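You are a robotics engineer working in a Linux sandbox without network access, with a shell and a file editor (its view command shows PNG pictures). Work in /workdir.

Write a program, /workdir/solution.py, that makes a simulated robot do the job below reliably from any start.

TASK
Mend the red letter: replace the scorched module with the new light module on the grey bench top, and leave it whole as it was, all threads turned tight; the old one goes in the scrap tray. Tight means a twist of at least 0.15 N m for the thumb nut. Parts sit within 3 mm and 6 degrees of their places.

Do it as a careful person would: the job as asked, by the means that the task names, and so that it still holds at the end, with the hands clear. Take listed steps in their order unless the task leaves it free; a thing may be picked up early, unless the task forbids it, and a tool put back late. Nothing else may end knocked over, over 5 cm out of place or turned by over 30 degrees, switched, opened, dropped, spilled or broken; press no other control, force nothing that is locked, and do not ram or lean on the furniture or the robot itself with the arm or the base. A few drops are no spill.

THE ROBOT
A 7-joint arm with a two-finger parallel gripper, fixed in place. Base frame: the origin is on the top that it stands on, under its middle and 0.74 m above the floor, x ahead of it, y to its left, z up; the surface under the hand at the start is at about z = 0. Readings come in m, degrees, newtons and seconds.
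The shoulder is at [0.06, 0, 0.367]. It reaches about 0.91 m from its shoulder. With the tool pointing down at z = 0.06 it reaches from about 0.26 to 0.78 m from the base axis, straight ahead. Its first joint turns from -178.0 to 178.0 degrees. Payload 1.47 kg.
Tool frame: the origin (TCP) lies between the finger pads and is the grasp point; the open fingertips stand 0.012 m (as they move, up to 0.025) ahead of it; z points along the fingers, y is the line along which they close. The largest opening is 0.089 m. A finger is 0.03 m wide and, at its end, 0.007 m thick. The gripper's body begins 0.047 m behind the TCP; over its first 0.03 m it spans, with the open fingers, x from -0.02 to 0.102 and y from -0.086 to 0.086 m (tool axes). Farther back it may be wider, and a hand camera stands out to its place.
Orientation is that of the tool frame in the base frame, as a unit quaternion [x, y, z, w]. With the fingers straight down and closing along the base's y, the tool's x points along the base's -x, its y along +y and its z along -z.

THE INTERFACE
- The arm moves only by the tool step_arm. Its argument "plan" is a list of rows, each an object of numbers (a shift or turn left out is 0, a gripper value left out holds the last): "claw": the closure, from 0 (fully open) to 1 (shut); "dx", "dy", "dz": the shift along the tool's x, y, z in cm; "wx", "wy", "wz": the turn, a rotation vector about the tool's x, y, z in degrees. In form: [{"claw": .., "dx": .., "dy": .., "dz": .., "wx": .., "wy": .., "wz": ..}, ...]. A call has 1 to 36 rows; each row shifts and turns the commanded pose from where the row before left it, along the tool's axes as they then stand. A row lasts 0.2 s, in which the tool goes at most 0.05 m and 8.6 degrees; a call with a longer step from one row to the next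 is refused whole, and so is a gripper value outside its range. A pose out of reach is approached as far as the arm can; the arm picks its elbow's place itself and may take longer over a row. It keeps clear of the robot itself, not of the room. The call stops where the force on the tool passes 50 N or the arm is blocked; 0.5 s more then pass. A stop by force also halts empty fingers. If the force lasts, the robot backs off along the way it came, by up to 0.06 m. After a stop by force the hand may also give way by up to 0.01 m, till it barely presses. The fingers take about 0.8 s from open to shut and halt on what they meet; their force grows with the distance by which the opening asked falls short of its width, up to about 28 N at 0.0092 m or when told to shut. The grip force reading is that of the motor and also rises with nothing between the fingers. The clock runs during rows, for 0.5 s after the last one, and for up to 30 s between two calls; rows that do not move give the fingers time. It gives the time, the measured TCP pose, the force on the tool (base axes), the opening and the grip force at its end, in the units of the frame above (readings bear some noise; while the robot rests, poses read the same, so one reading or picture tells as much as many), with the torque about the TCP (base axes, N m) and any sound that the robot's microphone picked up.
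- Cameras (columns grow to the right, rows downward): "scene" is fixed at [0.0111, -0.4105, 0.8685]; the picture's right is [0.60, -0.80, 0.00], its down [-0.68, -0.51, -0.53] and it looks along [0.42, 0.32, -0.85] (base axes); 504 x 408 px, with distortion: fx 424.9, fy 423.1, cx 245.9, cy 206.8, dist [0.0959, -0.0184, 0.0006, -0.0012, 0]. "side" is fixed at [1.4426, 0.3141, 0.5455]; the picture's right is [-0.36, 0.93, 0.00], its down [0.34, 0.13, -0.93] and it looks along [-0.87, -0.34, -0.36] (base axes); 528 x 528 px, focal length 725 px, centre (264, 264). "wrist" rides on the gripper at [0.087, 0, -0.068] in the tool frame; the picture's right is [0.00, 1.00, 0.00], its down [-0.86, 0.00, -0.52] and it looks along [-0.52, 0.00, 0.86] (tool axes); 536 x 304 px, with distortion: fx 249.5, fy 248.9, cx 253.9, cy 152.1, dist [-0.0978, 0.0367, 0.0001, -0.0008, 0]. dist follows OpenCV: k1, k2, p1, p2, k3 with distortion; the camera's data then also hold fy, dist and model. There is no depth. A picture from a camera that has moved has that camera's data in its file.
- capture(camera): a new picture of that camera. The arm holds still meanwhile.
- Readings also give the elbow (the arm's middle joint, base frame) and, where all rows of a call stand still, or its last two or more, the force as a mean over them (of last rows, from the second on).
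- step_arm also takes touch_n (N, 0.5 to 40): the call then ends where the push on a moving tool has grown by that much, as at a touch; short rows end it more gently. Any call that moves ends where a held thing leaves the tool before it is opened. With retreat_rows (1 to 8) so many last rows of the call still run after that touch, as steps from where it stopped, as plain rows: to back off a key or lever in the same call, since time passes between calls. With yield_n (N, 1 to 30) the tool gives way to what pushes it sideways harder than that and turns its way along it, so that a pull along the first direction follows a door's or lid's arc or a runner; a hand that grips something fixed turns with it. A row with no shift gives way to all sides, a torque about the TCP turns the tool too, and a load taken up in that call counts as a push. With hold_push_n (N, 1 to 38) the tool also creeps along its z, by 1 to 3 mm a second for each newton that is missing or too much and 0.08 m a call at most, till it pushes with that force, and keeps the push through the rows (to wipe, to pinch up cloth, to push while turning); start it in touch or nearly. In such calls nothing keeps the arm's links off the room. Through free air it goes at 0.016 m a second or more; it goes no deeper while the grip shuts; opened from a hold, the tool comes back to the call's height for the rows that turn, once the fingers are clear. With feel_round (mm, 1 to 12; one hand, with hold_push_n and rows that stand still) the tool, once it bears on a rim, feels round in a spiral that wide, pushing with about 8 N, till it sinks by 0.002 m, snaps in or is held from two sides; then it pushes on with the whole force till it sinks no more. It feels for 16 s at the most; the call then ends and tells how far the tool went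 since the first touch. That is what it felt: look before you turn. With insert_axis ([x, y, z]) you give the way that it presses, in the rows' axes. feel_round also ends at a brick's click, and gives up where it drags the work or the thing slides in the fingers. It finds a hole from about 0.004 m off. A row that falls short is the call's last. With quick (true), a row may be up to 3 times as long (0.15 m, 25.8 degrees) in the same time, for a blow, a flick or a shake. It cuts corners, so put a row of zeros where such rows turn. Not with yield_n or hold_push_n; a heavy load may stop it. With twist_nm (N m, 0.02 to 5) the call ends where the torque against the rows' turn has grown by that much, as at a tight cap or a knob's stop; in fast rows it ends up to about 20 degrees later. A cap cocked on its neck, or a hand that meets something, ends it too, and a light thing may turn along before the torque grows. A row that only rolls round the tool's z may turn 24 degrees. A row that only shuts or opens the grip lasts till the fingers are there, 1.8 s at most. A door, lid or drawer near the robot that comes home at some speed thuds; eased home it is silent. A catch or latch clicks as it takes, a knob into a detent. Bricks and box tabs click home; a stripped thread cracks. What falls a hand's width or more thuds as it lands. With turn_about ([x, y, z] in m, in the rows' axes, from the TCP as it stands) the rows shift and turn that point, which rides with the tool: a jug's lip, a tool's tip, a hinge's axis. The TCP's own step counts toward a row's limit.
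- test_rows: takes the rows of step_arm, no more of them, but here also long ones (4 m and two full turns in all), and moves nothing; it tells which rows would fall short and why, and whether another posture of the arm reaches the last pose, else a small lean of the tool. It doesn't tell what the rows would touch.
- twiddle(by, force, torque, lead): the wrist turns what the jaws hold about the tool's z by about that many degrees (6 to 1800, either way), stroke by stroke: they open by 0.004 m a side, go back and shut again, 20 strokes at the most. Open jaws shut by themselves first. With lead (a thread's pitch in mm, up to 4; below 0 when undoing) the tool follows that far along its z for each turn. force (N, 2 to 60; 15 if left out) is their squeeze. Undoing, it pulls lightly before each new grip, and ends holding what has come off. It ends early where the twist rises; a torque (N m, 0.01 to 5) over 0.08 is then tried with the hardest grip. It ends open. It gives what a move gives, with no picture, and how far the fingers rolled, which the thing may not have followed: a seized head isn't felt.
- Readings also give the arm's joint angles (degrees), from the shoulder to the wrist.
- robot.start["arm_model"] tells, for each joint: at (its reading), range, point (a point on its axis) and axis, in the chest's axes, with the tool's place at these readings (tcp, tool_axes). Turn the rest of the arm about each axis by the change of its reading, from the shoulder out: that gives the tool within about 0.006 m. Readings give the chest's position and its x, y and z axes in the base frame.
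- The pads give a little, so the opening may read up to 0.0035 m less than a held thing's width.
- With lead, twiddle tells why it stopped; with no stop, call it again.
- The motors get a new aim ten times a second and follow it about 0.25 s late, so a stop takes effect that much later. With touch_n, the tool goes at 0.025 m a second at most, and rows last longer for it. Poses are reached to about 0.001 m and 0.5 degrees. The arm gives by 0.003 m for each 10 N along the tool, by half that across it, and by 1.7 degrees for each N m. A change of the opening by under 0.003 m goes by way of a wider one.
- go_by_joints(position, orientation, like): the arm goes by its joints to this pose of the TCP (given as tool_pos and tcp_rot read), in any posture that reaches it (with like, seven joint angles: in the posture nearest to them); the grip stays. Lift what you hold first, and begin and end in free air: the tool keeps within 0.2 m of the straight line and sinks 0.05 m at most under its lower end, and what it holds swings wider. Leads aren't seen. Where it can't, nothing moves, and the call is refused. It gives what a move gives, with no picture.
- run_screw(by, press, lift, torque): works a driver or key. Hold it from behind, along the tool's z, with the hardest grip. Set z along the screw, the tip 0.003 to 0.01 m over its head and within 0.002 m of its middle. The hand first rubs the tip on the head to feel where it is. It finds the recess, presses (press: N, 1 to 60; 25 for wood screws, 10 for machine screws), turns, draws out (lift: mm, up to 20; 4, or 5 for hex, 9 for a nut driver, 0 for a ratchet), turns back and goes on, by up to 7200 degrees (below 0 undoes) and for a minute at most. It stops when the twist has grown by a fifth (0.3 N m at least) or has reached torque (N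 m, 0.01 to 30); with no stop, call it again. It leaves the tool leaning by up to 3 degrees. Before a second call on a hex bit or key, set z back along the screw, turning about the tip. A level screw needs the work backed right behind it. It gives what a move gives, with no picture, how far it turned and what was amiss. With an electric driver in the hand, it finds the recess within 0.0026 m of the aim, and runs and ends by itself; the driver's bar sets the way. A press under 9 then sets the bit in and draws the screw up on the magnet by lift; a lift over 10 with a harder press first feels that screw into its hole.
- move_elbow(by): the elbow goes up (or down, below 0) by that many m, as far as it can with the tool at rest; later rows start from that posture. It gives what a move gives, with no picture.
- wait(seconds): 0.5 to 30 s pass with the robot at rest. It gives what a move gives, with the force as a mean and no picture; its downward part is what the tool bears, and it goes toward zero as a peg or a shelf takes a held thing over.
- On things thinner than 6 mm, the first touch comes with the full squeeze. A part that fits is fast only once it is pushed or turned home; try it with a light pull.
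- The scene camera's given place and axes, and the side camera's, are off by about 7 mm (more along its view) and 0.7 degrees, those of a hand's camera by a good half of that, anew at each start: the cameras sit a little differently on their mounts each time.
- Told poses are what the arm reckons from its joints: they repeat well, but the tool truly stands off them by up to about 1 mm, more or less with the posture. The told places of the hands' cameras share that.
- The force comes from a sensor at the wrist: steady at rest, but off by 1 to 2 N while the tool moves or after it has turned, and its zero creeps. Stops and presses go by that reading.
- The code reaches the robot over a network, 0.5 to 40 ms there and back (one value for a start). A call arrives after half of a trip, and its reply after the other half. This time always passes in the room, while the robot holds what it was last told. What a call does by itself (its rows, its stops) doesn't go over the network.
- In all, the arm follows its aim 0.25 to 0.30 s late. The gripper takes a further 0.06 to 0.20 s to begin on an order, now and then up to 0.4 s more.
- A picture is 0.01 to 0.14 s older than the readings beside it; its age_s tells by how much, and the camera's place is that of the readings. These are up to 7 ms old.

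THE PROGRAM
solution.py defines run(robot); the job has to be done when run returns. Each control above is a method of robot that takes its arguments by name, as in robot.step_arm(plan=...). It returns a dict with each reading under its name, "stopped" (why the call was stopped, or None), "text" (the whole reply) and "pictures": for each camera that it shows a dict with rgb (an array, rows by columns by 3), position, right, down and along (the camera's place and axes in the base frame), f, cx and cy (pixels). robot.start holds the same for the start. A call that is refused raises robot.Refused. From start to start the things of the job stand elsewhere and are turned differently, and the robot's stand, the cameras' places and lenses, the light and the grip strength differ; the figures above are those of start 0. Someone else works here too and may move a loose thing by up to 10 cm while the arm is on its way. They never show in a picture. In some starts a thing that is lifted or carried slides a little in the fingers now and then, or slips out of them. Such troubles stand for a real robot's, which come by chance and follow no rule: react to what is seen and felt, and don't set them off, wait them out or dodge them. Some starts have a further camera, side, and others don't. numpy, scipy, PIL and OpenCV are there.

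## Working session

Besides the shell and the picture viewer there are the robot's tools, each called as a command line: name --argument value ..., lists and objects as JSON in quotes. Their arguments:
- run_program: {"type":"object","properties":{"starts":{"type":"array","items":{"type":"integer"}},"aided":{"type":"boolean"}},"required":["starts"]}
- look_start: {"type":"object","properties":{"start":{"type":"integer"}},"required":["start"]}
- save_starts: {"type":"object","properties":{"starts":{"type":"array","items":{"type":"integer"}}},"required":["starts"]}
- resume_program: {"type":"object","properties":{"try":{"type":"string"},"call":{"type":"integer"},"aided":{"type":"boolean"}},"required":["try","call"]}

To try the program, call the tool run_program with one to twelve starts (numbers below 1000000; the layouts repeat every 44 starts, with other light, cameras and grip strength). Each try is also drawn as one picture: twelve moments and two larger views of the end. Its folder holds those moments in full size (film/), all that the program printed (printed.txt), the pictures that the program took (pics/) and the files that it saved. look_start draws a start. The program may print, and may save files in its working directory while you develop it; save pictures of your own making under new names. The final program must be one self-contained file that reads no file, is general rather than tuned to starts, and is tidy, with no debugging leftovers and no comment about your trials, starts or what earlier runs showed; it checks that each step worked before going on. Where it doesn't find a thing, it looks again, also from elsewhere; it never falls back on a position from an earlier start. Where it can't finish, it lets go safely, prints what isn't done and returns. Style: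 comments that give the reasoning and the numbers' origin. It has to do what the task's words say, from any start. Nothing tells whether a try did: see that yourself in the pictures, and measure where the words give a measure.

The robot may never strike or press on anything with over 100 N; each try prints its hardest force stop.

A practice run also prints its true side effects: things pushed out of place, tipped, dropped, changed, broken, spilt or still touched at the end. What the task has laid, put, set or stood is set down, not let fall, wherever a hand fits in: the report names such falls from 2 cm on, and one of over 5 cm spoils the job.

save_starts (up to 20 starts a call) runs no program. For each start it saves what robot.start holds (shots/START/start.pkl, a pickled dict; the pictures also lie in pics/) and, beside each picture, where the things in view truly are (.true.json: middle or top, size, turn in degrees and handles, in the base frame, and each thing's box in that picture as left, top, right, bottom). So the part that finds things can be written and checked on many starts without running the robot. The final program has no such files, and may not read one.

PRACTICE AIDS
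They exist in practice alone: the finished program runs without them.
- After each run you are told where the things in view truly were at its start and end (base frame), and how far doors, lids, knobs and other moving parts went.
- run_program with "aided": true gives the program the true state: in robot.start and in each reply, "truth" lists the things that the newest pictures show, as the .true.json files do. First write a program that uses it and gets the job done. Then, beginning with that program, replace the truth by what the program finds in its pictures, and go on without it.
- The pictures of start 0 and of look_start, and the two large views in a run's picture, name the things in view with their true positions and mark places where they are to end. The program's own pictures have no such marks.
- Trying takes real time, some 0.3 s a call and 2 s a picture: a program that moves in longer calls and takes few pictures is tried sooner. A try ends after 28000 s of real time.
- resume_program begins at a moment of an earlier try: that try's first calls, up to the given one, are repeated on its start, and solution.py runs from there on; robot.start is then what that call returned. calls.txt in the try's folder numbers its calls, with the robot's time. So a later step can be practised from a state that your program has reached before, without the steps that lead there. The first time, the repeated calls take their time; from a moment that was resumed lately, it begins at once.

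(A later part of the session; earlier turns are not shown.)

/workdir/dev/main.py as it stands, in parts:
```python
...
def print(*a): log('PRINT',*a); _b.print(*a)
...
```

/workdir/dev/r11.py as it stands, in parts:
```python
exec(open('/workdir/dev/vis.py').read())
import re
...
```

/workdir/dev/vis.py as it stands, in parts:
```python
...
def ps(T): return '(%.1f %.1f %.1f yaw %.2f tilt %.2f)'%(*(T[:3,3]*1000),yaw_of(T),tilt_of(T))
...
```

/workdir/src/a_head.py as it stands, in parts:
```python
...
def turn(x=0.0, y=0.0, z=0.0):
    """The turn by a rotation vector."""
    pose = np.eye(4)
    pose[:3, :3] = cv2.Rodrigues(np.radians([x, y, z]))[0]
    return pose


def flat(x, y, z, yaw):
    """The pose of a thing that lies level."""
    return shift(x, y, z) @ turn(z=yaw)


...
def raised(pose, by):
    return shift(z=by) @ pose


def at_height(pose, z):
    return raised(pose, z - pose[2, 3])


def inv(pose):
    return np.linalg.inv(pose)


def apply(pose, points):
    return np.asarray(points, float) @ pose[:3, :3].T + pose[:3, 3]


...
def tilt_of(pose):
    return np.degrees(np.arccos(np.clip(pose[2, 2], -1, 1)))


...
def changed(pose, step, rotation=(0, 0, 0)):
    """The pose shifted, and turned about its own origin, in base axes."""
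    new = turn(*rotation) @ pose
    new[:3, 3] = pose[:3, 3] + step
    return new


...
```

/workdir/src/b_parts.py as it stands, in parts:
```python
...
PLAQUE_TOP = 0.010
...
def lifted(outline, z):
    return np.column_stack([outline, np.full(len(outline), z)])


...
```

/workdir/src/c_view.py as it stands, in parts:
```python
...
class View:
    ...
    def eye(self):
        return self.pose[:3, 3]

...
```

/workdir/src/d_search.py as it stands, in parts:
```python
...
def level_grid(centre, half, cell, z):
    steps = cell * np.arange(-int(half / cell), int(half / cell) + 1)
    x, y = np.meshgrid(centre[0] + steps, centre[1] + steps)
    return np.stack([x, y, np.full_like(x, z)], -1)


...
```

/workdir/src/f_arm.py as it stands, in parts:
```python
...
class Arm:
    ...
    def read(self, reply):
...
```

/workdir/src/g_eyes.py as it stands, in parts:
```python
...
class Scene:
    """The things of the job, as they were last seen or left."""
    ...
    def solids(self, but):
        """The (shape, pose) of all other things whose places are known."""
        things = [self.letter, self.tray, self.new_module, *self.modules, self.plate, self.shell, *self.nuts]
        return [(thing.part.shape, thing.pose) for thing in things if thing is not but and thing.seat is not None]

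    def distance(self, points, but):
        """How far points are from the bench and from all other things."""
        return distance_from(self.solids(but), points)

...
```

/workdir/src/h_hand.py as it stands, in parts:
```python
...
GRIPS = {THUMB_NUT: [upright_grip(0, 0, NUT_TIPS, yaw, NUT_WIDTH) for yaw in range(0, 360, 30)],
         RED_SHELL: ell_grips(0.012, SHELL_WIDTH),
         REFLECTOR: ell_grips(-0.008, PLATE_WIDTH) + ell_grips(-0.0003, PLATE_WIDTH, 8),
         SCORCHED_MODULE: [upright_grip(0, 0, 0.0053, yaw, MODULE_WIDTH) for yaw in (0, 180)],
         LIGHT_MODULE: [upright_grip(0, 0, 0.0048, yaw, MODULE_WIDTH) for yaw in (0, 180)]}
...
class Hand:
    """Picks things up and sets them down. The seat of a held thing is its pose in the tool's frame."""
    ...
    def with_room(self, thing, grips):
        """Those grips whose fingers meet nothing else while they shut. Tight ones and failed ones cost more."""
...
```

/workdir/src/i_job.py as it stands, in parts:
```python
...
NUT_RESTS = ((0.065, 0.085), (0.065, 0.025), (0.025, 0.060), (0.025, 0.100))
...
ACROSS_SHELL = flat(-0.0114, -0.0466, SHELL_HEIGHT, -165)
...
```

```bash
cd /workdir && cat src/g_eyes.py
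```

```text
# ---------------------------------------------------------------- what is known

class Thing:
    """A part, with its seat: its pose on what carries it (another thing, the arm, or None for the bench)."""

    def __init__(self, part, base=None, seat=None):
        self.part, self.base, self.seat = part, base, seat
        # Whether a search found it just where a single look had missed it, as happens in poor light.
        self.faint = False

    @property
    def pose(self):
        return self.seat if self.base is None else self.base.pose @ self.seat

    @pose.setter
    def pose(self, pose):
        self.seat = pose if self.base is None else inv(self.base.pose) @ pose

    def hand_to(self, base):
        self.base, self.pose = base, self.pose

    @property
    def upright(self):
        return tilt_of(self.pose) < 2


class Scene:
    """The things of the job, as they were last seen or left."""

    def __init__(self):
        self.letter, self.tray, self.new_module = Thing(LETTER), Thing(SCRAP_TRAY), Thing(LIGHT_MODULE)
        self.modules = [Thing(LIGHT_MODULE, self.letter, flat(x, y, BOARD_TOP, yaw)) for x, y, yaw in CRADLES]
        self.plate = Thing(REFLECTOR, self.letter, shift(z=PLATE_SEAT))
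        self.shell = Thing(RED_SHELL, self.letter, shift(z=PLAQUE_TOP))
        self.nuts = [Thing(THUMB_NUT, self.letter, shift(*stud, SHELL_TOP)) for stud in STUDS]
        self.bench = self.walls = None

    def room(self, points):
        """How far points are from walls and tall things; until the bench is mapped, one may stand anywhere."""
        tall = points[..., 2] - Bench.TALL if self.bench is None else self.bench.distance(points)
        return tall if self.walls is None else np.minimum(tall, self.walls.distance(points))

    def solids(self, but):
        """The (shape, pose) of all other things whose places are known."""
        things = [self.letter, self.tray, self.new_module, *self.modules, self.plate, self.shell, *self.nuts]
        return [(thing.part.shape, thing.pose) for thing in things if thing is not but and thing.seat is not None]

    def distance(self, points, but):
        """How far points are from the bench and from all other things."""
        return distance_from(self.solids(but), points)

    def bears(self, thing, pose):
        """Whether a small thing at that pose would rest on something, neither floating nor sunk in."""
        middle, *rest = self.distance(apply(pose, [thing.part.middle, (0, 0, 0), *thing.part.corners]), thing)
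        # A nut may have a stud in its middle, and an overturned module rests on its lens.
        return middle > -STUD_RADIUS and -0.005 < min(rest) < LENS_RADIUS + 0.002

    def settled(self, thing, pose):
        """A measured pose, made exact if it is within the measuring error of standing level on something."""
        if tilt_of(pose) > (8 if thing.part.small else 1.5):
            return pose
        pose = flat(*pose[:3, 3], yaw_of(pose))
        below = self.distance(apply(raised(pose, 0.003), lifted(thing.part.shape.points[:, :2], 0)), thing).min()
        return raised(pose, 0.003 - below) if 0 < below < 0.006 else pose

    def free_places(self, thing, outline, yaws, margin):
        """Places within easy reach where the outline lies that far from all else on the bench.

        Those near the letter and away from the walls come first.
        """
        outline, letter = lifted(outline[::3, :2], 0), self.letter.pose[:3, 3]
        middles = level_grid(letter, 0.44, 0.02, 0).reshape(-1, 3)
        costs = 3 * norm(middles - letter) + crowding(self.walls.distance(middles), 0.3)
        found = []
        for yaw in yaws:
            turned = turn(z=yaw_of(thing.pose) + yaw)
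            free = self.bench.at(self.bench.elbow_room, middles[:, None] + apply(turned, outline)).min(1) > margin
            found += [(cost + abs(yaw) / 400, shift(*middle) @ turned)
                      for middle, cost in zip(middles[free], costs[free]) if 0.32 < bearing(middle)[0] < 0.64]
        places = []
        for cost, pose in sorted(found, key=lambda entry: entry[0]):
            if (len(places) < 16 and all(apart(pose, other.seat) > 0.05 for other in places)
                    and all(shape.distance(other, apply(pose, outline)).min() > margin
                            for shape, other in self.solids(thing))):
                places.append(Place(pose, cost))
        return places


# A seat for a held thing, the cost of choosing it, and the roll that the hand is to make there.
Place = namedtuple("Place", "seat cost sweep", defaults=(0, 0))


# ---------------------------------------------------------------- looking

SURVEY_HEIGHT = 0.34
# A true match has 0.8 or more of its edge points on edges, a chance one about 0.4.
AGREES = 0.6
# Someone else may move a thing by 0.1.
MOVED_AT_MOST = 0.14


class Eyes:
    """Finds the things and keeps the scene up to date."""

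    def __init__(self, arm, scene):
        self.arm, self.scene = arm, scene
        self.fixed = [camera for camera in arm.robot.start["pictures"] if camera != "wrist"]
        self.overview = []

    def look_down(self, point, z, roll=None, aside=0.0):
        """A wrist picture from over a point, or as near as the arm has room.

        The roll counts from the camera facing away from the arm's axis; without one, any will do.
        """
        radius, direction = bearing(point)
        yaws = yaw_of(self.arm.pose) + np.arange(0, 360, 45) if roll is None else [direction + roll]
        frame = flat(*SHOULDER[:2], z, direction)
        self.arm.go([([down(*apply(frame, (np.clip(radius, 0.24, 0.62) + out, aside, 0)), yaw)], 10 * abs(out))
                     for yaw in yaws for out in (0, 0.05, -0.07)])
        return self.arm.look()

    def look_round(self, point, z, out):
        """Wrist pictures of a point from four sides, with the tool that far out from it."""
        views = []
        for yaw in bearing(point)[1] + np.array([-135, -45, 45, 135]) * np.sign(self.arm.joints[6] + 1e-3):
            try:
                self.arm.go([([down(*point[:2], z + up, yaw + more) @ shift(x=share * out)],
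                              abs(more) / 30 + 1 - share + 20 * up)
                             for more in (0, -25, 25) for share in (1, 0) for up in (0, 0.06)], TOO_TIGHT / 2)
            except OutOfReach:
                continue
            views.append(self.arm.look())
        return views

    def letter_candidates(self):
        """Places that may be the letter: from the start's pictures, then from further round the robot."""
        views = [View(picture) for picture in self.arm.robot.start["pictures"].values()]
        for direction in (0, -50, 50, -90, 90, None):
            found = [hit for view in views for hit in RED_SHELL.search(view, (0.3, 0, PLAQUE_TOP), 0.75, 2)]
            yield from (pose for score, pose in sorted(found, key=lambda hit: -hit[0]) if score > 0.42)
            if direction is not None:
                point = apply(flat(*SHOULDER[:2], 0, direction), (0.38, 0, 0))
                views = [self.look_down(point, SURVEY_HEIGHT), *map(self.arm.look, self.fixed)]

    def survey(self):
        """Find the letter, map the bench, and learn how the wrist camera sits."""
        self.arm.move(at_least(self.arm.pose, SURVEY_HEIGHT))
        for guess in self.letter_candidates():
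            for _ in range(3):
                view = self.look_down(guess[:3, 3], SURVEY_HEIGHT)
                pose, share = best(fit([view], SHELL, hit) for _, hit in RED_SHELL.search(view, guess[:3, 3], 0.35, 2))
                if share < AGREES:
                    break
                if self.calibrate_on(pose):
                    return
        raise Trouble("the red letter wasn't found")

    def take_overview(self):
        self.overview = [self.look_down(self.scene.letter.pose[:3, 3], SURVEY_HEIGHT, roll)
                         for roll in (-135, -45, 45, 135)]

    def map_bench(self):
        self.scene.bench = Bench(self.overview, self.scene.letter.pose, self.scene.walls)

    def calibrate_on(self, shell):
        """Come closer by stages, so that each stage's guess is within a few pixels."""
        letter = self.scene.letter
        letter.pose, self.scene.walls = at_height(shell, 0), Walls(shell)
        self.take_overview()
        views, before = list(self.overview), self.arm.mount
        for z, stations in ((SURVEY_HEIGHT, ()), (0.19, ((120, 0.07), (40, -0.08), (-40, 0.08), (-120, -0.07))),
                            (0.12, ((-100, 0), (0, 0), (100, 0)))):
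            views += [self.look_down(letter.pose[:3, 3], z, *station) for station in stations]
            self.arm.mount, (shell, letter.pose) = calibrate(views, [(SHELL, shell), (PLAQUE, letter.pose)],
                                                             self.arm.mount)
            if min(fit([view], SHELL, shell, FIXED, 2)[1] for view in views) < 0.4:
                # The views don't agree: the letter has been moved meanwhile.
                self.arm.mount = before
                return False
            self.map_bench()
        self.arm.correction = shift(*reading_error(views))
        return True

    def confirm(self, view, thing):
        """Measure an upright thing that should be within a few mm of its known place; tells whether it is."""
        part, near, solids = thing.part, thing.pose, self.scene.solids(thing)
        pose, share = fit([view], part.shape, near, LEVEL, 8, solids)
        if share < 0.9:
            # Its edges may have been laid on neighbouring ones.
            pose, share = unless_beaten((pose, share), (fit([view], part.shape, near, LEVEL, 6, solids, nudge=nudge)
                                                        for nudge in lifted(circle(0, 0, 0.003, 6), 0)))
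        if share > AGREES:
            thing.pose = pose
            return True
        # Rounded edges fade in some lights; then it is enough that its colour shows there.
        return any(apart(hit, near) < 1.5 * part.cell for _, hit in part.search_near(view, near[:3, 3]))

    def still_there(self, view, thing):
        return self.confirm(view, thing) or thing.faint

    def sight_letter(self):
        """Measure the plaque anew: it lies loose, and creeps by a few mm when it is worked on."""
        scene, letter = self.scene, self.scene.letter
        # Without its covers, the pale circuit board passes for the plate.
        part, seat = next(((thing.part, thing.seat[2, 3]) for thing in (scene.shell, scene.plate)
                           if thing.base is letter), (REFLECTOR, BOARD_TOP - PLATE_HEIGHT))
        for z, roll in ((0.17, None), (SURVEY_HEIGHT, 45), (0.17, 0), (SURVEY_HEIGHT, -45), (0.17, -60)):
            known = letter.pose
            view = self.look_down(known[:3, 3], z, roll)
            hits = [fit([view], part.shape, hit)[0] for _, hit in part.search(view, raised(known, seat)[:3, 3], 0.3)
                    if apart(hit, known) < MOVED_AT_MOST]
            unmoved, *moved = (fit([view], PLAQUE, at_height(guess, 0), others=[
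                (shape, guess @ inv(at_height(known, guess[2, 3])) @ place) for shape, place in scene.solids(letter)])
                for guess in [known, *hits])
            pose, share = unless_beaten(unmoved, moved)
            if share > AGREES:
                letter.pose = pose
                if z < SURVEY_HEIGHT and apart(pose, known) < 0.02:
                    return view
        raise Trouble("the letter is no longer found")

    def bench_views(self):
        """Ever more pictures of the bench: those at hand, new ones, and then from other places."""
        yield self.overview
        self.take_overview()
        yield self.overview + [self.arm.look(camera) for camera in self.fixed]
        for point in self.places_round(self.scene.letter.pose[:3, 3], 0.25):
            yield self.look_round(point, 0.25, 0)

    def places_round(self, middle, radius):
        bench = self.scene.bench
        return [point for point in lifted(circle(*middle[:2], radius, 6), 0) if bench.at(bench.inside_tall, point) < 0]

    def find_on_bench(self, thing):
        """Find a thing that stands upright somewhere on the bench."""
        part, letter, bench = thing.part, self.scene.letter.pose, self.scene.bench
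        for views in self.bench_views():
            hits = [hit for view in views for hit in part.search(view, letter[:3, 3], 0.55, 6)]
            tried = []
            for _, guess in sorted(hits, key=lambda hit: -hit[0]):
                # The leaflet shows the parts too, and the letter has modules of its own.
                place = guess[:3, 3]
                if (bench.at(bench.inside_tall, place) > 0.01 or PLAQUE.distance(letter, place) < 0.005
                        or any(apart(guess, other) < 0.03 for other in tried) or len(tried) > 3):
                    continue
                tried.append(guess)
                try:
                    view = self.look_down(place, 0.15)
                except OutOfReach:
                    continue
                pose, share = best(fit([view], part.shape, hit, LEVEL, 8, self.scene.solids(thing))
                                   for _, hit in part.search_near(view, place) if apart(hit, guess) < 0.04)
                if share > AGREES:
                    thing.base, thing.seat = None, pose
                    return
        raise Trouble(f"the {part.name} wasn't found")

    def poses_of_large(self, thing, point):
        """Fits for a large thing round a point, perhaps lying tilted on top of others."""
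        views, part = self.look_round(point, 0.3, 0), thing.part
        hits = [(*hit, view) for view in views for z in (0, 0.025, 0.05)
                for hit in part.search(view, (*point[:2], z), 0.3, 2) if apart(hit[1], shift(*point)) < 0.2]
        # One view gives the outline its place in the picture; all of them then give its height and tilt.
        guesses = [fit([view], part.shape, hit, FREE, 10)[0] for _, hit, view in sorted(hits, key=lambda h: -h[0])[:12]]
        yield best(fit(views, part.shape, guess, FREE, 14) for guess in guesses)

    def poses_of_small(self, thing, point):
        """Fits for a small thing round a point, lying any way up: one for each likely place that has its colour."""
        views, solids, bench = self.look_round(point, 0.2, 0.03), self.scene.solids(thing), self.scene.bench
        colours, fallen = SIGNS[thing.part]
        for measure in colours if len(views) > 1 else ():
            places = [place for place in blobs(views, measure, point, 0.16, solids)
                      if bench.at(bench.inside_tall, place) < 0.01]
            ranked = sorted(((fallen(views, place, solids)[1], *place) for place in places[:8]), reverse=True)
            for place in [np.array(place) for share, *place in ranked[:2] if share > AGREES / 2]:
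                pose, share = fallen(views + self.look_round(place, TRAVEL_HEIGHT, 0.05), place, solids)
                if self.scene.bears(thing, pose):
                    yield pose, share

    def find_loose(self, thing):
        """Find a thing that has fallen or been moved: first round its last place, then further off."""
        if thing.part.small:
            # The close looks go between the fingers; no other thing is held while a small one is sought.
            self.arm.rise()
            self.arm.open_to(FULL_GAP)
        last = thing.pose[:3, 3]
        for point in [last, *self.places_round(last, 0.18)]:
            for pose, share in (self.poses_of_small if thing.part.small else self.poses_of_large)(thing, point):
                if share > AGREES:
                    thing.base, thing.seat = None, self.scene.settled(thing, pose)
                    return
        raise Trouble(f"the {thing.part.name} is no longer found")

    def find_again(self, thing):
        """Find a thing that isn't where it was known; the letter may have been moved with it."""
        letter, known = self.scene.letter, thing.pose
        if letter in (thing, thing.base):
            self.sight_letter()
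        if thing is self.scene.tray:
            self.find_on_bench(thing)
        elif thing is not letter and apart(thing.pose, known) < 0.003:
            self.find_loose(thing)
        thing.faint = apart(thing.pose, known) < 0.003
```

```bash
cd /workdir && cat src/d_search.py; cat dev/r2.py; cat dev/vis.py
```

```text
# ---------------------------------------------------------------- finding things by colour
# Each measure runs from 0 (no) to 1 (yes) and is a ratio, so that shade doesn't change it.

def redness(rgb):
    """The shell reads 0.55, and about 0.2 where a lamp is mirrored in it."""
    r, g, b = np.moveaxis(rgb, -1, 0)
    return np.interp((r - 2 * g + b) / (r + g + b + 30), (0.03, 0.3), (0, 1))


def yellowness(rgb):
    """Tray, brass and lens read 0.3 to 0.45; the bench under a warm lamp up to 0.06."""
    r, g, b = np.moveaxis(rgb, -1, 0)
    return np.interp((1.4 * g - 0.4 * r - b) / (g + b + 20), (0.1, 0.25), (0, 1))


def brassiness(rgb):
    """Brass takes the blue out of whatever it mirrors: it reads 0.7 or more, the shell's top 0.35."""
    return np.interp(1 - (rgb[..., 2] + 1) / (rgb[..., 1] + 8), (0.35, 0.7), (0, 1))


def brownness(rgb):
    """Scorched plastic is 0.25 warmer than the greys round it, yet neither red nor yellow."""
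    warmth = (rgb[..., 0] - rgb[..., 2]) / (rgb[..., 0] + rgb[..., 2] + 20)
    return np.interp(warmth - np.median(warmth), (0.05, 0.15), (0, 1)) * (1 - redness(rgb)) * (1 - yellowness(rgb))


def relief(rgb):
    """The brightness against that of the surroundings, as a logarithm."""
    grey = np.clip(rgb.mean(-1), 0, 255).astype(np.uint8)
    return np.log((grey + 5.0) / (cv2.medianBlur(grey, 45) + 5.0))


def paleness(rgb):
    return np.interp(relief(rgb), (0.03, 0.25), (0, 1))


def darkness(rgb):
    return np.interp(-relief(rgb), (0.1, 0.4), (0, 1))


class Part:
    """A kind of thing: its edges, its outline and height, and the marks by which it is found from above.

    A mark is a measure that is high inside one outline and low from there out to a second.
    The part looks the same after a turn by period.
    """

    def __init__(self, name, shape, outline, height, period, marks):
        self.name, self.shape, self.height, self.period, self.marks = name, shape, height, period, marks
        self.corners = np.vstack([lifted(outline, 0), lifted(outline, height)])
        self.middle = np.array([0, 0, height / 2])
        self.small = norm(outline).max() < 0.03
        self.cell = 0.002 if self.small else 0.005
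        self.radius = max(norm(outer).max() for _, _, outer in marks or [(None, None, outline)])

    def stencil(self, outline, yaw):
        half = int(self.radius / self.cell) + 1
        corners = apply(turn(z=yaw), lifted(outline, 0))[:, :2] / self.cell + half + 0.5
        fine = cv2.fillPoly(np.zeros((8 * half + 4,) * 2, np.float32), [np.int32(4 * corners)], 1)
        return cv2.resize(fine, None, fx=0.25, fy=0.25, interpolation=cv2.INTER_AREA)

    def search(self, view, centre, half, count=4):
        """The likeliest (score, pose) within half of the centre, for a part that lies at its height."""
        points = level_grid(centre, half, self.cell, centre[2] + self.height)
        colours, seen = view.colours(view.project(points)), view.shows(points)
        evidence = [np.float32(measure(colours) * seen) for measure, _, _ in self.marks]
        yaws = np.arange(0, self.period, np.degrees(1.5 * self.cell / self.radius))
        scores = np.ones((len(yaws), *seen.shape), np.float32)
        for score, yaw in zip(scores, yaws):
            for image, (_, inner, outer) in zip(evidence, self.marks):
                inside = self.stencil(inner, yaw)
                around = np.maximum(self.stencil(outer, yaw) - inside, 0)
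                kernel = inside / inside.sum() - around / around.sum()
                np.minimum(score, cv2.filter2D(image, -1, kernel, borderType=cv2.BORDER_REPLICATE), out=score)
        best, found = scores.max(0), []
        while len(found) < count and best.max() > 0.25:
            at = np.unravel_index(best.argmax(), best.shape)
            found.append((best[at], flat(*points[at][:2], centre[2], yaws[scores[:, at[0], at[1]].argmax()])))
            best[norm(points - points[at]) < self.radius] = 0
        return found

    def search_near(self, view, centre):
        return self.search(view, centre, 0.04 + 2 * self.radius) if self.marks else []


def level_grid(centre, half, cell, z):
    steps = cell * np.arange(-int(half / cell), int(half / cell) + 1)
    x, y = np.meshgrid(centre[0] + steps, centre[1] + steps)
    return np.stack([x, y, np.full_like(x, z)], -1)


MODULE_SURROUND, TRAY_OUTLINE = oblong(0.05, 0.032), oblong(TRAY_LENGTH, TRAY_WIDTH)
LETTER = Part("letter", PLAQUE, rectangle(PLAQUE_X, PLAQUE_Y), PLAQUE_TOP, 360, [])
RED_SHELL = Part("red shell", SHELL, ell(SHELL_WIDTH), SHELL_HEIGHT, 360, [(redness, ell(SHELL_WIDTH), ell(0.12))])
REFLECTOR = Part("reflector plate", PLATE, ell(PLATE_WIDTH), PLATE_HEIGHT, 360,
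                 [(paleness, ell(PLATE_WIDTH), ell(0.06))])
LIGHT_MODULE = Part("light module", MODULE, MODULE_OUTLINE, MODULE_HEIGHT, 180,
                    [(paleness, MODULE_OUTLINE, MODULE_SURROUND),
                     (yellowness, circle(0, 0, LENS_RADIUS), MODULE_SURROUND)])
SCORCHED_MODULE = Part("scorched module", SOOTY_MODULE, MODULE_OUTLINE, MODULE_HEIGHT, 180,
                       [(darkness, MODULE_OUTLINE, MODULE_SURROUND)])
THUMB_NUT = Part("thumb nut", NUT, circle(0, 0, NUT_WIDTH / 2), NUT_HEIGHT, 1,
                 [(yellowness, circle(0, 0, NUT_FACE_RADIUS), circle(0, 0, 0.022))])
SCRAP_TRAY = Part("scrap tray", TRAY, TRAY_OUTLINE, TRAY_HEIGHT, 180, [(yellowness, TRAY_OUTLINE, oblong(0.17, 0.14))])


# ---------------------------------------------------------------- small things that have fallen

def distance_from(solids, points):
    """How far points are from the bench and from the solids."""
    return np.min([points[..., 2], *(shape.distance(pose, points) for shape, pose in solids)], axis=0)


def blobs(views, measure, centre, half, solids):
    """Places that have the colour from every side and aren't part of a known solid; the largest first."""
    points = np.stack([level_grid(centre, half, 0.0025, z) for z in np.arange(-0.02, 0.1, 0.004)])
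    coloured = []
    for view in views:
        pixels = np.float32(view.project(points)).reshape(len(points), -1, 2)
        coloured.append(cv2.remap(np.float32(measure(view.smooth)), pixels, None, cv2.INTER_LINEAR) > 0.5)
    coloured = np.reshape(coloured, (len(views), *points.shape[:-1]))
    inside = coloured.sum(0) >= 2
    # A view has no say on a point that it can't see, unless the point is buried from all of them.
    framed, clear = (np.array([view.shows(points[inside], others) for view in views]) for others in ((), solids))
    inside[inside] = (coloured[:, inside] | ~np.where(clear.any(0), clear, framed)).all(0)
    labels, count = ndimage.label(inside)
    sizes = np.bincount(labels.ravel())
    middles = [points[labels == k].mean(0) for k in sorted(range(1, count + 1), key=lambda k: -sizes[k])[:20]
               if sizes[k] > 12]
    # Over the shell the plaque has only its studs, on which a nut may sit.
    return [middle for middle in middles if all(shape.distance(pose, middle) > 0.0035 for shape, pose in solids
                                                if shape is not PLAQUE or middle[2] < SHELL_TOP)]


def lying(part, point, tip, yaw):
    """A guess for a part found at that point, which is on its upper side since that catches the light."""
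    return flat(*point[:2], point[2] - 0.003, yaw) @ turn(x=tip) @ shift(*-part.middle)


def both_ways_up(part, pose):
    return pose, pose @ shift(*part.middle) @ turn(x=180) @ shift(*-part.middle)


def fallen_module(views, point, solids):
    """How a module lies at a point, and the share of its edges that agree."""
    def lens_shown(pose):
        lens = apply(pose, [(0, 0, MODULE_HEIGHT + LENS_RADIUS / 2)])
        return sum(yellowness(view.colours(view.project(lens)))[0] - 0.3 for view in views
                   if view.shows(lens, [*solids, (MODULE_BOX, pose)])[0])

    # With soot on its middle, a module that lies flat shows its colour at the ends.
    guesses = [lying(LIGHT_MODULE, point, tip, yaw) @ shift(along) for yaw in range(0, 180, 30)
               for tip, along in ((0, 0), (0, -0.012), (0, 0.012), (45, 0), (90, 0), (135, 0))]
    pose, share = best(fit(views, MODULE_BOX, guess, FREE, 10, solids) for guess in guesses)
    return max(both_ways_up(LIGHT_MODULE, pose), key=lens_shown), share


def fallen_scrap(views, point, solids):
    """The scorched module's lens doesn't show, and either way up will do for it."""
    pose, share = fallen_module(views, point, solids)
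    return min(both_ways_up(SCORCHED_MODULE, pose), key=tilt_of), share


def draw_nut(pose, eyes, rays, grown=0.0):
    """Which rays meet a nut at that pose, and which of these it mirrors upwards."""
    # The knurls and the blur make it look 0.8 mm smaller all round.
    radius, half = NUT_WIDTH / 2 - 0.0008 + grown, NUT_HEIGHT / 2 - 0.0008 + grown
    start, way = apply(inv(pose), eyes) - THUMB_NUT.middle, rays @ pose[:3, :3] + 1e-12
    a, b, c = np.sum(way[:, :2] ** 2, 1), np.sum(start[:, :2] * way[:, :2], 1), np.sum(start[:, :2] ** 2, 1)
    # Each ray is within the side for one stretch, and between the ends for another.
    across, along = np.sqrt(np.maximum(b * b - a * (c - radius ** 2), 0)) / a, half / np.abs(way[:, 2])
    side, end = -b / a - across, -start[:, 2] / way[:, 2] - along
    met = np.maximum(side, end) < np.minimum(side + 2 * across, end + 2 * along)
    normals = np.where((side > end)[:, None], (start + side[:, None] * way) * (1, 1, 0) / radius, (0, 0, 1))
    mirrored = way - 2 * normals * np.sum(normals * way, 1)[:, None]
    return met, met & (mirrored @ pose[2, :3] > 0)


def fallen_nut(views, point, solids):
    """How a nut lies at a point, on an end or on its side, and how well the colours there agree with that.

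    Its edges are lost among its reflections, but all of it is brassy, and yellow where it mirrors the room.
    """
    def likeness(pose):
        met, lit = draw_nut(pose, eyes, rays)
        return np.sum(brass[met] - 0.5) + np.sum(yellow[lit] - 0.5) + 0.3 * np.sum(yellow[met & ~lit])

    def refined(tip, yaw):
        def posed(x):
            return lying(THUMB_NUT, point + 0.004 * x[:3], tip, yaw + 25 * x[3])

        options = {"initial_simplex": np.vstack([np.eye(4), np.full(4, -0.5)]), "maxfev": 100}
        pose = posed(optimize.minimize(lambda x: -likeness(posed(x)), np.zeros(4), (), "Nelder-Mead", options=options).x)
        # Its middle is 4.5 mm higher on its side than on an end, which settles doubtful cases.
        afloat = abs(distance_from(solids, apply(pose, THUMB_NUT.corners)).min())
        return pose, likeness(pose) * (1 - 20 * min(afloat, 0.005))

    def bore_shown(pose):
        # Over the open end the brightness varies by more than 20 %, over the closed one by less than 5 %.
        end = apply(pose, lifted(np.vstack([circle(0, 0, radius, 8) for radius in (0.001, 0.003, 0.005)]), 0))
        facing = [view for view in views if view.shows(end, solids).all()
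                  and (end[0] - view.eye) @ pose[:3, 2] > 0.25 * norm(end[0] - view.eye)]
        return sum(np.log(view.colours(view.project(end)).sum(-1) + 30).std() - 0.12 for view in facing)

    eyes, rays, colours = (np.vstack(parts) for parts in zip(*(view.rays_round(point, 0.024, solids) for view in views)))
    brass, yellow = brassiness(colours), yellowness(colours)
    pose, _ = best([refined(0, 0), *(refined(90, yaw) for yaw in (0, 45, 90, 135))])
    met, lit = draw_nut(pose, eyes, rays)
    beside = draw_nut(pose, eyes, rays, 0.006)[0] & ~draw_nut(pose, eyes, rays, 0.002)[0]
    if min(lit.sum(), beside.sum()) < 100:
        return pose, 0
    share = min(brass[met].mean(), yellow[lit].mean()) - yellow[beside].mean()
    return max(both_ways_up(THUMB_NUT, pose), key=bore_shown), share


# The colours that give a fallen part away, and how its pose is then found.
SIGNS = {LIGHT_MODULE: ((yellowness, paleness), fallen_module),
         SCORCHED_MODULE: ((brownness, darkness), fallen_scrap),
         THUMB_NUT: ((yellowness,), fallen_nut)}


__name__='x'
exec(open('/workdir/dev/r1.py').read())
if len(sys.argv)>1: exec(open(sys.argv[1]).read())
class R_:
    start=pickle.load(open('shots/292/start.pkl','rb'))
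arm=Arm(R_,sc.room); arm.joints=np.array([-7, 43, -122, 170, -130, -49, -26.]); arm.pose=body.tools(body.frames(arm.joints[None]))[0]; arm.gap=0.0325
h=Hand(arm,None,sc); m=sc.new_module
for t in (sc.shell,sc.plate): t.base,t.seat=None,shift(5,5)
for P in (flat(.0244,-.1418,0,95.9),flat(-0.029,-0.134,0,-85),flat(-0.077,-0.117,0,169),flat(-0.048,-0.115,0,0),flat(0.046,-0.126,0,-85)):
    m.seat=P; G=leaning_grips(m,True); grips=list(h.with_room(m,G)); ends=[P@g.pose for g in grips]; hand=hand_balls(arm.gap)
    lean=lambda T:round(180-tilt_of(T))*np.sign(T[2,0]+1e-9)
    print(ps(P))
    opts=[(visit(e,e@shift(z=-HOVER),0),g.cost) for e,g in zip(ends,grips)]
    Q=body.postures(ends); n=Q.shape[1]; Q,e=body.follow(Q.reshape(-1,7),np.repeat(ends,n,0)); s=(body.strain(Q,hand,sc.room)+100*(e>.002)).reshape(-1,n)
    for k in np.argsort(s.min(1))[:1]: q=Q[k*n+s[k].argmin()]; print('   static',ps(ends[k]),lean(ends[k]),'%.1f'%s[k].min(),np.round(q),*parts(body,q[None],hand,sc.room))
    for p in (arm.plan_rows(opts,hand),arm.plan_joints(opts,hand,STATIONS)): print('   plan %.1f %.1f'%p[:2],ps(ends[p.option]))
import pickle,glob,json,sys,time
PIXEL_ORIGIN=0.5
for f in sorted(glob.glob('/workdir/src/[a-y]_*.py')): exec(compile(open(f).read(),f,'exec'))
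np.set_printoptions(precision=2,suppress=True,linewidth=170)
def load(f,mount=np.eye(4)):
    d=pickle.load(open(f,'rb')); T=shift(*d['tool_p']); T[:3,:3]=d['tool_R']
    v=View(d,mount,T,d['gap']); v.truth=d.get('truth'); v.name=f.split('/')[-1][:-4]; v.d=d; return v
def tp(v,name,k=0):
    t=[t for t in v.truth if t['name']==name and 'centre' in t][k]
    return flat(t['centre'][0],t['centre'][1],t['foot_top_z'][0],t['yaw'])
def ps(T): return '(%.1f %.1f %.1f yaw %.2f tilt %.2f)'%(*(T[:3,3]*1000),yaw_of(T),tilt_of(T))
def draw(v,items,sc=2,crop=None):
    im=cv2.resize(v.rgb.astype(np.uint8),None,fx=sc,fy=sc,interpolation=cv2.INTER_CUBIC); allp=[]
    for it in items:
        pts,sl,m=v.match(it[0],it[1],2,it[2] if len(it)>2 else ())
        if not len(pts): continue
        for p,e in zip((v.project(pts)+.5)*sc-.5,m):
            cv2.circle(im,(int(round(p[0])),int(round(p[1]))),1,(0,255,0) if abs(e)<0.8 else (0,120,255),-1); allp.append(p)
    if crop and allp:
        c=np.mean(allp,0); im=cv2.getRectSubPix(im,(crop,crop),(float(int(c[0]))+.5,float(int(c[1]))+.5))
    cv2.putText(im,getattr(v,'name',''),(3,12),0,0.45,(255,255,0),1)
    return im
def mont(ims,cols,out='/workdir/dev/m.png'):
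    h=max(i.shape[0] for i in ims); w=max(i.shape[1] for i in ims)
    ims=[cv2.copyMakeBorder(i,0,h-i.shape[0],0,w-i.shape[1],0) for i in ims]
    while len(ims)%cols: ims.append(ims[0]*0)
    cv2.imwrite(out,np.vstack([np.hstack(ims[k:k+cols]) for k in range(0,len(ims),cols)])[...,::-1])
```

```bash
cd /workdir && cat dev/build.sh; ls dev; cat dev/inject.py 2>/dev/null
```

```text
#!/bin/bash
# build.sh [extra dev files]: dev build with logging;  build.sh final: tidy build; build.sh inject SEED NDROP STAGES
cd /workdir
if [ "$1" = final ]; then cat src/[a-z]_*.py > solution.py
elif [ "$1" = inject ]; then (cat src/[a-z]_*.py dev/wrap.py dev/main.py; echo "SEED,NDROP,STAGES=$2,$3,${4:-list(range(10))}"; cat dev/inject.py) > solution.py
else cat src/[a-z]_*.py "$@" dev/wrap.py dev/main.py > solution.py; fi
python -c "import ast;ast.parse(open('solution.py').read())" && wc -l solution.py
balls.py
base0.py
bm.py
build.sh
c1.py
cases.py
corp.py
e1.py
ed.py
edges.pkl
fit-1.pkl
fit1.pkl
inject.py
ins.sh
k.py
lg.sh
list.py
list.txt
list2.py
list3.py
lq.sh
m.png
m0.png
m1.png
m2.png
m3.png
main.py
meas.py
mont.py
mv.py
n1.py
n2.py
n3.py
n4.py
n5.py
n6.py
n7.py
n8.py
nutray.py
q1.py
q2.py
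q3.py
q4.py
q5.py
q6.py
q7.py
q8.py
r1.py
r10.py
r11.py
r2.py
r3.py
r4.py
r5.py
r6.py
r7.py
r8.py
r9.py
rect.py
sum.sh
t1.py
t2.py
t3.py
t4.py
t5.py
t6.py
t7.py
t8.py
track.py
tw.py
tw2.py
v1.py
v134.py
v2.py
v3.py
v34.py
v4.py
view.py
vis.py
wrap.py
x1.py
y1.py
y2.py
y3.py
y4.py
y5.py
y6.py
y7.py
y8.py
z1.py
z2.py
z3.py

# ======= dev: injected slips
_ST=dict(stage=-1,job=None)
_tr=Job.transfer
def _tr2(s,*a):
    _ST['stage']+=1; _ST['job']=s; return _tr(s,*a)
Job.transfer=_tr2
class Spy2(Spy):
    def __init__(s,r):
        Spy.__init__(s,r); s.rng=np.random.default_rng(int(np.sum(r.start['pictures']['wrist']['rgb'].astype(int)))+SEED)
        s.todo=set(s.rng.choice(STAGES,NDROP,replace=False).tolist()); log('INJECT',s.todo)
    def step_arm(s,**kw):
        call=Spy.__getattr__(s,'step_arm'); job=_ST['job']; rows=kw['plan']
        if job and job.hand.thing is not None and _ST['stage'] in s.todo and len(kw)==1 and len(rows)>4 and not any('claw' in r for r in rows) and s.last['finger_force']>15 and s.rng.random()<len(rows)/22:
            s.todo.discard(_ST['stage']); k=int(s.rng.integers(2,len(rows)-1))
            rows=[dict(r) for r in rows[:k+2]]; rows[k].update(opening(s.last['finger_gap']+0.005))
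            call(plan=rows+[{'dz':0.0}]*2); o=dict(call(plan=[opening(0)]))
            print('DROP',_ST['stage'],job.hand.thing.part.name,np.round(o['tool_pos'],3)); o['stopped']='the held thing left the tool'; return o
        return call(**kw)
```

```bash
cd /workdir && cat src/f_arm.py
```

```text
# ---------------------------------------------------------------- moving

# Just under what a row may do, and what a call may hold.
ROW_STEP, ROW_TURN, ROW_ROLL, ROWS_PER_CALL = 0.04, 8.0, 23.0, 36
FULL_GAP = 0.0887
# The arm follows its aim late: after two more rows it stands within 0.1 mm of where it stays.
SETTLE = [{"dz": 0.0}] * 2
# With the TCP this high, the fingers and what they hold pass 0.01 above the letter.
# Shell and plate go higher, since they may slide or tip that far and still be held.
TRAVEL_HEIGHT, SAG = 0.105, 0.03
# In a move by the joints the tool must keep near a straight line, which it does over this many degrees.
SWING_STAGE = 50
# Where the arm may change its posture: the TCP's height, and its least distance from the arm's axis.
STATIONS = np.array([(height, radius) for height in (0.17, 0.24, 0.32) for radius in (0.24, 0.36)])

# A way to an option: a path of rows, and then perhaps a change of posture and an onward path.
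Plan = namedtuple("Plan", "cost strain option path posture onward", defaults=[None] * 4)


def line(a, b, step=ROW_STEP, angle=ROW_TURN):
    """Evenly spaced poses after a, up to b."""
    way, rotation = change(a, b)
    count = int(max(1, np.ceil(norm(way) / step), np.ceil(norm(rotation) / angle)))
    return [changed(a, way * k / count, rotation * k / count) for k in range(1, count + 1)]


def through(poses, step=ROW_STEP, angle=ROW_TURN):
    return [pose for a, b in zip(poses, poses[1:]) for pose in line(a, b, step, angle)]


def at_least(pose, z):
    return at_height(pose, max(z, pose[2, 3]))


def lean_of(tool):
    """The rotation vector by which a tool is off pointing straight down."""
    return change(down(0, 0, 0, yaw_of(tool)), tool)[1]


def drawn_back(pose, z):
    """The tool moved back along its fingers until it is that high.

    A leaning tool rights itself meanwhile, just so that the wrist goes straight up and needs no more room.
    """
    back = max(0, z - pose[2, 3]) / -pose[2, 2]
    return changed(pose @ shift(z=-back), 0, -lean_of(pose) * back / WRIST)


def crossings(a, b, last_joint):
    """Ways from a to b: straight, round the arm's axis, or in a wider bow; rolling either way."""
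    (near, first), (far, second) = bearing(a[:3, 3]), bearing(b[:3, 3])
    leans = lean_of(a), lean_of(b)
    short = wrap(yaw_of(b) - yaw_of(a))
    length = norm(b[:3, 3] - a[:3, 3])
    curves = ((0, 0), (0.5, 0), (1, 0), (1, 0.4 * min(length, 0.2)))
    for roll in (short, short - np.copysign(360, short)):
        # The last joint takes up nearly all of a roll, and ends at 175 degrees.
        if abs(last_joint + second - first - roll) > 230:
            continue
        for round_share, bow in curves if length > 0.05 else curves[:1]:
            count = int(max((1 + round_share) * length / ROW_STEP,
                            (abs(roll) + norm(leans[1] - leans[0])) / ROW_TURN)) + 1
            path = []
            for t in np.arange(1, count + 1) / count:
                radius = near + t * (far - near) + bow * np.sin(np.pi * t)
                point = a[:3, 3] + t * (b[:3, 3] - a[:3, 3])
                on_arc = apply(flat(*SHOULDER[:2], point[2], first + t * (second - first)), (radius, 0, 0))
                point += round_share * (on_arc - point)
                path.append(changed(down(*point, yaw_of(a) + t * roll), 0, leans[0] + t * (leans[1] - leans[0])))
            yield path


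def rows_along(path):
    rows = []
    for a, b in zip(path, path[1:]):
        step, rotation = change(np.eye(4), inv(a) @ b)
        rows.append(dict(zip(("dx", "dy", "dz", "wx", "wy", "wz"), map(float, (*step * 100, *rotation)))))
    return rows


def opening(gap):
    """The row that asks the fingers for this gap."""
    return {"claw": float(np.clip(1 - gap / FULL_GAP, 0, 1))}


def unhindered(stopped):
    if stopped:
        raise Trouble(f"the arm was stopped ({stopped})")


class Arm:
    """The robot's calls, with the readings that they leave."""

    def __init__(self, robot, room):
        self.robot, self.body, self.room = robot, Body(robot.start), room
        # Corrections for the wrist camera's told place, and for the tool's readings.
        self.mount, self.correction = np.eye(4), np.eye(4)
        # Balls in the tool's frame for what is held.
        self.load = np.zeros((0, 4))
        self.read(robot.start)
        self.home = at_least(self.pose, STATIONS[:, 0].max())

    def read(self, reply):
        self.pose = self.correction @ shift(*reply["tool_pos"])
        self.pose[:3, :3] = Rotation.from_quat(reply["tcp_rot"]).as_matrix()
        self.joints, self.gap = np.array(reply["joint angles"]), reply["finger_gap"]
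        # The torque against a clockwise turn, as seen from above.
        self.twist = reply["wrist_torque"][2]
        stopped = reply["stopped"] or ""
        if "left the tool" in stopped:
            raise Lost("what was held slipped out of the fingers")
        if "out of reach" in reply["text"] or "robot's body" in stopped:
            raise OutOfReach("the arm fell short of a pose")
        return stopped

    def run_rows(self, rows, **limits):
        """Gives the reason if the rows were stopped, else None."""
        for first in range(0, len(rows), ROWS_PER_CALL):
            stopped = self.read(self.robot.step_arm(plan=rows[first:first + ROWS_PER_CALL], **limits))
            if stopped:
                return stopped
        return None

    def follow(self, path):
        unhindered(self.run_rows(rows_along([self.pose, *path]) + SETTLE))

    def move(self, *goals, step=ROW_STEP):
        """Go in straight lines through free air."""
        self.follow(through([self.pose, *goals], step))

    def aloft(self, pose):
        """The pose drawn back to the travel height."""
        return drawn_back(pose, TRAVEL_HEIGHT + SAG * (len(self.load) > 0))

    def rise(self):
        if self.pose[2, 3] < self.aloft(self.pose)[2, 3] - 0.002:
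            self.move(self.aloft(self.pose), step=0.02)

    def move_exactly(self, goal):
        """The arm goes in steps of 1 mm and 0.5 degrees: correct until the nearest step is reached."""
        for _ in range(4):
            self.move(goal)
            step, rotation = change(self.pose, goal)
            if np.abs(step[:2]).max() < 0.0005 and abs(rotation[2]) < 0.3:
                break

    def feel(self, goal, force, step=0.002):
        """Go slowly to the goal, or until the push has grown by that force; tells whether it did."""
        stopped = self.run_rows(rows_along([self.pose, *line(self.pose, goal, step)]), touch_n=force)
        if stopped and "blocked" in stopped:
            raise Trouble(f"the arm was stopped ({stopped})")
        return bool(stopped)

    def roll(self, rows, **limits):
        """Run rows that roll the tool on the spot; where they run out of room, go back out of the corner."""
        first = self.pose
        try:
            return self.run_rows(rows, **limits)
        except OutOfReach:
            self.move(first)
            raise

    def rub(self):
        """Press lightly while spiralling out by 2 mm and in again, so that what stands on a rim finds its hole."""
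        spiral = [self.pose @ shift(*apply(turn(z=1080 * t), (0.002 * np.sin(np.pi * t), 0, 0)))
                  for t in np.linspace(0, 1, 25)]
        self.run_rows(rows_along(spiral), hold_push_n=3)

    def open_to(self, gap):
        if abs(gap - self.gap) > 0.002:
            self.run_rows([opening(gap)])

    def look(self, camera="wrist"):
        picture = self.robot.capture(camera=camera)["pictures"][camera]
        return View(picture, self.mount, self.pose, self.gap) if camera == "wrist" else View(picture)

    def way_out(self, pose, height, least_radius):
        """The path into the open: up to that height, and that far or more from the arm's axis."""
        back = self.aloft(pose)
        radius, direction = bearing(back[:3, 3])
        outwards = apply(turn(z=direction), (max(0, least_radius - radius), 0, 0))
        return through([pose, back, at_least(changed(back, outwards), height)], 0.02)

    def plan_rows(self, options, hand):
        """The best way by rows: across, and in from the travel height."""
        ways = []
        for index, (poses, _) in enumerate(options):
            end, work = self.aloft(poses[0]), through(poses, 0.02, 15)
            ways += [(index, across + line(end, poses[0], 0.02), work)
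                     for across in crossings(self.pose, end, self.joints[6])]
        if not ways:
            return Plan(np.inf, np.inf)
        worst, mean, _ = self.body.trace(self.joints, [path + work for _, path, work in ways], hand, self.room)
        costs = worst + mean + [options[index][1] + 0.01 * len(path) for index, path, _ in ways]
        index, path, _ = ways[costs.argmin()]
        return Plan(costs.min(), worst[costs.argmin()], index, path)

    def arrivals(self, options, hand, stations):
        """Plans that begin in a posture at one of the stations, and lead to an option by rows."""
        works = [through([poses[0], *poses], 0.02, 15) for poses, _ in options]
        postures = self.body.postures([work[0] for work in works])
        indices, postures = np.repeat(np.arange(len(options)), postures.shape[1]), postures.reshape(-1, 7)
        worst, mean, _ = self.body.trace(postures, [works[i] for i in indices], hand, self.room)
        # A short swing is preferred, and a forearm that isn't rolled, from which most places are reached.
        costs = (np.array([cost for _, cost in options])[indices] + EASY
                 + 0.002 * np.abs(postures - self.joints).max(1) + 0.004 * np.abs(postures[:, 4]))
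        chosen = np.repeat(np.argsort(costs + worst + mean)[:50], len(stations))
        outs = [self.way_out(works[indices[k]][0], *stations[n % len(stations)]) for n, k in enumerate(chosen)]
        # Traced outwards, each posture gives the one from which rows should lead back to it.
        _, _, postures = self.body.trace(postures[chosen], outs, hand, self.room)
        worst, mean, _ = self.body.trace(postures, [out[::-1] + works[i] for out, i in zip(outs, indices[chosen])],
                                         hand, self.room)
        return [Plan(costs[k] + mean[n] + 0.01 * len(outs[n]), worst[n], indices[k], None, postures[n],
                     outs[n][::-1] + works[indices[k]][:1]) for n, k in enumerate(chosen)]

    def plan_joints(self, options, hand, stations=STATIONS):
        """The best way with a change of posture, which is made from one station to another."""
        def room(points):
            return np.minimum(self.room(points), points[..., 2] - SHELL_TOP - NUT_HEIGHT) - 0.02

        arrivals, plans = self.arrivals(options, hand, stations), []
        postures = np.array([plan.posture for plan in arrivals])
        paths = [self.way_out(self.pose, *station) for station in stations]
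        for path, leaving, _, left in zip(paths, *self.body.trace(self.joints, paths, hand, self.room)):
            swinging = np.max([self.body.strain(left + t * (postures - left), hand, room, by_rows=False)
                               for t in np.linspace(0, 1, 24)[1:]], 0)
            for plan, strain in zip(arrivals, swinging):
                strain = max(strain, leaving, plan.strain)
                plans.append(plan._replace(cost=plan.cost + strain + 0.01 * len(path), strain=strain, path=path))
        return min(plans, key=lambda plan: plan.cost)

    def go(self, options, limit=TOO_TIGHT):
        """Go to the first pose of the best option, in a posture fit for its further poses.

        An option is a list of poses and a cost for choosing it. Gives the index of the one chosen.
        """
        hand = np.vstack([hand_balls(self.gap), self.load])
        try:
            return self.go_directly(list(options), hand, limit)
        except OutOfReach:
            if min(plan.strain for plan in self.arrivals(options, hand, STATIONS)) > limit:
                raise
        self.unwind(hand)
        return self.go_directly(list(options), hand, limit)

    def go_directly(self, options, hand, limit):
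        """The arm may place its elbow otherwise than foreseen, or refuse: then plan anew from where it is."""
        for attempt in range(5):
            self.rise()
            plans = [] if attempt else [self.plan_rows(options, hand)]
            if attempt or plans[0].strain > EASY or plans[0].cost > min(cost for _, cost in options) + 2 * EASY:
                plans.append(self.plan_joints(options, hand, STATIONS + 0.025 * attempt))
            # A cramped posture has to be left, by a way that is no worse than it.
            bound = max(limit, self.body.strain(self.joints[None], hand, self.room)[0] + EASY)
            plans = [plan for plan in plans if plan.strain < bound]
            if plans:
                with suppress(OutOfReach, self.robot.Refused):
                    index = self.carry_out(min(plans, key=lambda plan: plan.cost))
                    poses, cost = options[index]
                    if self.reaches(poses[1:]):
                        return index
                    options[index] = poses, cost + TOO_TIGHT
        raise OutOfReach("the arm has no room for the move")

    def unwind(self, hand):
        """In a corner the arm has no room to change its posture: go where it began, and take a plain one there."""
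        options = [([self.home @ turn(z=roll)], 0) for roll in range(0, 360, 45)]
        for planner in (self.plan_rows, self.plan_joints):
            plan = planner(options, hand)
            if plan.strain < TOO_TIGHT:
                with suppress(OutOfReach, self.robot.Refused):
                    self.carry_out(plan)

    def reaches(self, poses):
        """Whether the arm itself finds that rows would take it through these poses."""
        return not poses or "fall short" not in self.robot.test_rows(plan=rows_along([self.pose, *poses]))["text"]

    def carry_out(self, plan):
        self.follow(plan.path)
        if plan.posture is not None:
            self.swing(self.joints, plan.posture)
            self.follow(line(self.pose, plan.onward[0]) + plan.onward[1:])
        return plan.option

    def swing(self, first, last):
        """Go by the joints from one posture to another. With a load, only short stages may be accepted."""
        span, goal = np.abs(last - first)[:6].max(), self.body.tools(self.body.frames(last[None]))[0]
        if span < SWING_STAGE:
            orientation = Rotation.from_matrix(goal[:3, :3]).as_quat()
            try:
                return unhindered(self.read(self.robot.go_by_joints(
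                    position=goal[:3, 3].tolist(), orientation=orientation.tolist(), like=last.tolist())))
            except self.robot.Refused:
                if span < SWING_STAGE / 4:
                    raise
        self.swing(first, (first + last) / 2)
        return self.swing((first + last) / 2, last)
```

```bash
cd /workdir && cat > dev/g1.py <<'EOF'
# share of fallen poses of plate / shell that leave room for a grip
__name__='x'
exec(open('/workdir/dev/vis.py').read())
from scipy.optimize import linprog
rng=np.random.default_rng(0)
def height(sc,thing,P):
    h=np.zeros(len(P))
    for shape,pose in sc.solids(thing):
        q=apply(inv(pose),lifted(P,0))
        for lo,hi in shape.boxes:
            ins=(q[:,0]>lo[0]-1e-3)&(q[:,0]<hi[0]+1e-3)&(q[:,1]>lo[1]-1e-3)&(q[:,1]<hi[1]+1e-3)
            h=np.maximum(h,ins*(hi[2]+pose[2,3]))
    return h
def rest(sc,thing,P0):
    g=level_grid((0,0,0),0.11,0.002,0.001).reshape(-1,3); g=g[thing.part.shape.distance(np.eye(4),g)<=0]; c=g.mean(0)
    P=P0
    for it in range(3):
        w=apply(P,g*(1,1,0))[:,:2]; h=height(sc,thing,w)
        r=linprog([1,c[0],c[1]],A_ub=-np.column_stack([np.ones(len(g)),g[:,:2]]),b_ub=-h,bounds=[(None,None)]*3)
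        z,a,b=r.x; s=np.hypot(a,b)
        if s>0.8: return None
        ax=np.array([b,-a,0])/(s+1e-12)*np.degrees(np.arcsin(s))
        P=raised(P0,z)@turn(*ax)
    return P
def scene(which):
    sc=Scene(); sc.letter.seat=np.eye(4)
    for n,(x,y) in zip(sc.nuts,NUT_RESTS): n.seat=flat(x,y,PLAQUE_TOP,0)
    if which=='plate': sc.shell.base,sc.shell.seat=None,flat(0.6,0,0,0)
    return sc
for which,centre,name in (('plate',np.eye(4),'letter'),('plate',flat(0.6,0,0,0)@at_height(ACROSS_SHELL,0),'shell'),('shell',np.eye(4),'letter')):
    sc=scene(which); t=getattr(sc,which); t.base=None; h=Hand(None,None,sc); res=[]
    for k in range(int(sys.argv[1])):
        d=rng.uniform(0,0.12); a=rng.uniform(0,6.28)
        P=rest(sc,t,centre@flat(d*np.cos(a),d*np.sin(a),0,rng.normal()*d*300))
        if P is None: continue
        t.seat=changed(P,rng.normal(size=3)*0.0007,rng.normal(size=3)*0.3)
        G=list(h.with_room(t,GRIPS[t.part])); res.append((tilt_of(P),min([g.cost for g in G],default=99)))
        if not G and '-v' in sys.argv: print('  none',ps(inv(centre)@P))
    res=np.array(res); print(which,name,'n',len(res),'steep',(res[:,0]>=30).mean().round(2),'none',(res[:,1]==99).mean().round(3),'cost pct',np.percentile(res[:,1],[25,50,75,90]))
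sc=scene('plate'); t=sc.plate; t.base=None; h=Hand(None,None,sc)
P=rest(sc,t,inv(flat(.156,-.3169,0,-179.5))@flat(.2009,-.2814,0,176.2)); t.seat=P; print('382',ps(P),[(ps(g.pose),round(g.cost,1)) for g in h.with_room(t,GRIPS[t.part])][:6])
EOF
python dev/g1.py 150
```

```text
plate letter n 150 steep 0.06 none 0.107 cost pct [ 0.    7.09  9.51 99.  ]
plate shell n 150 steep 0.07 none 0.113 cost pct [ 0.    6.    8.13 99.  ]
shell letter n 150 steep 0.05 none 0.0 cost pct [0. 0. 0. 0.]
382 (-45.2 -35.1 13.0 yaw -4.30 tilt 0.00) []
```

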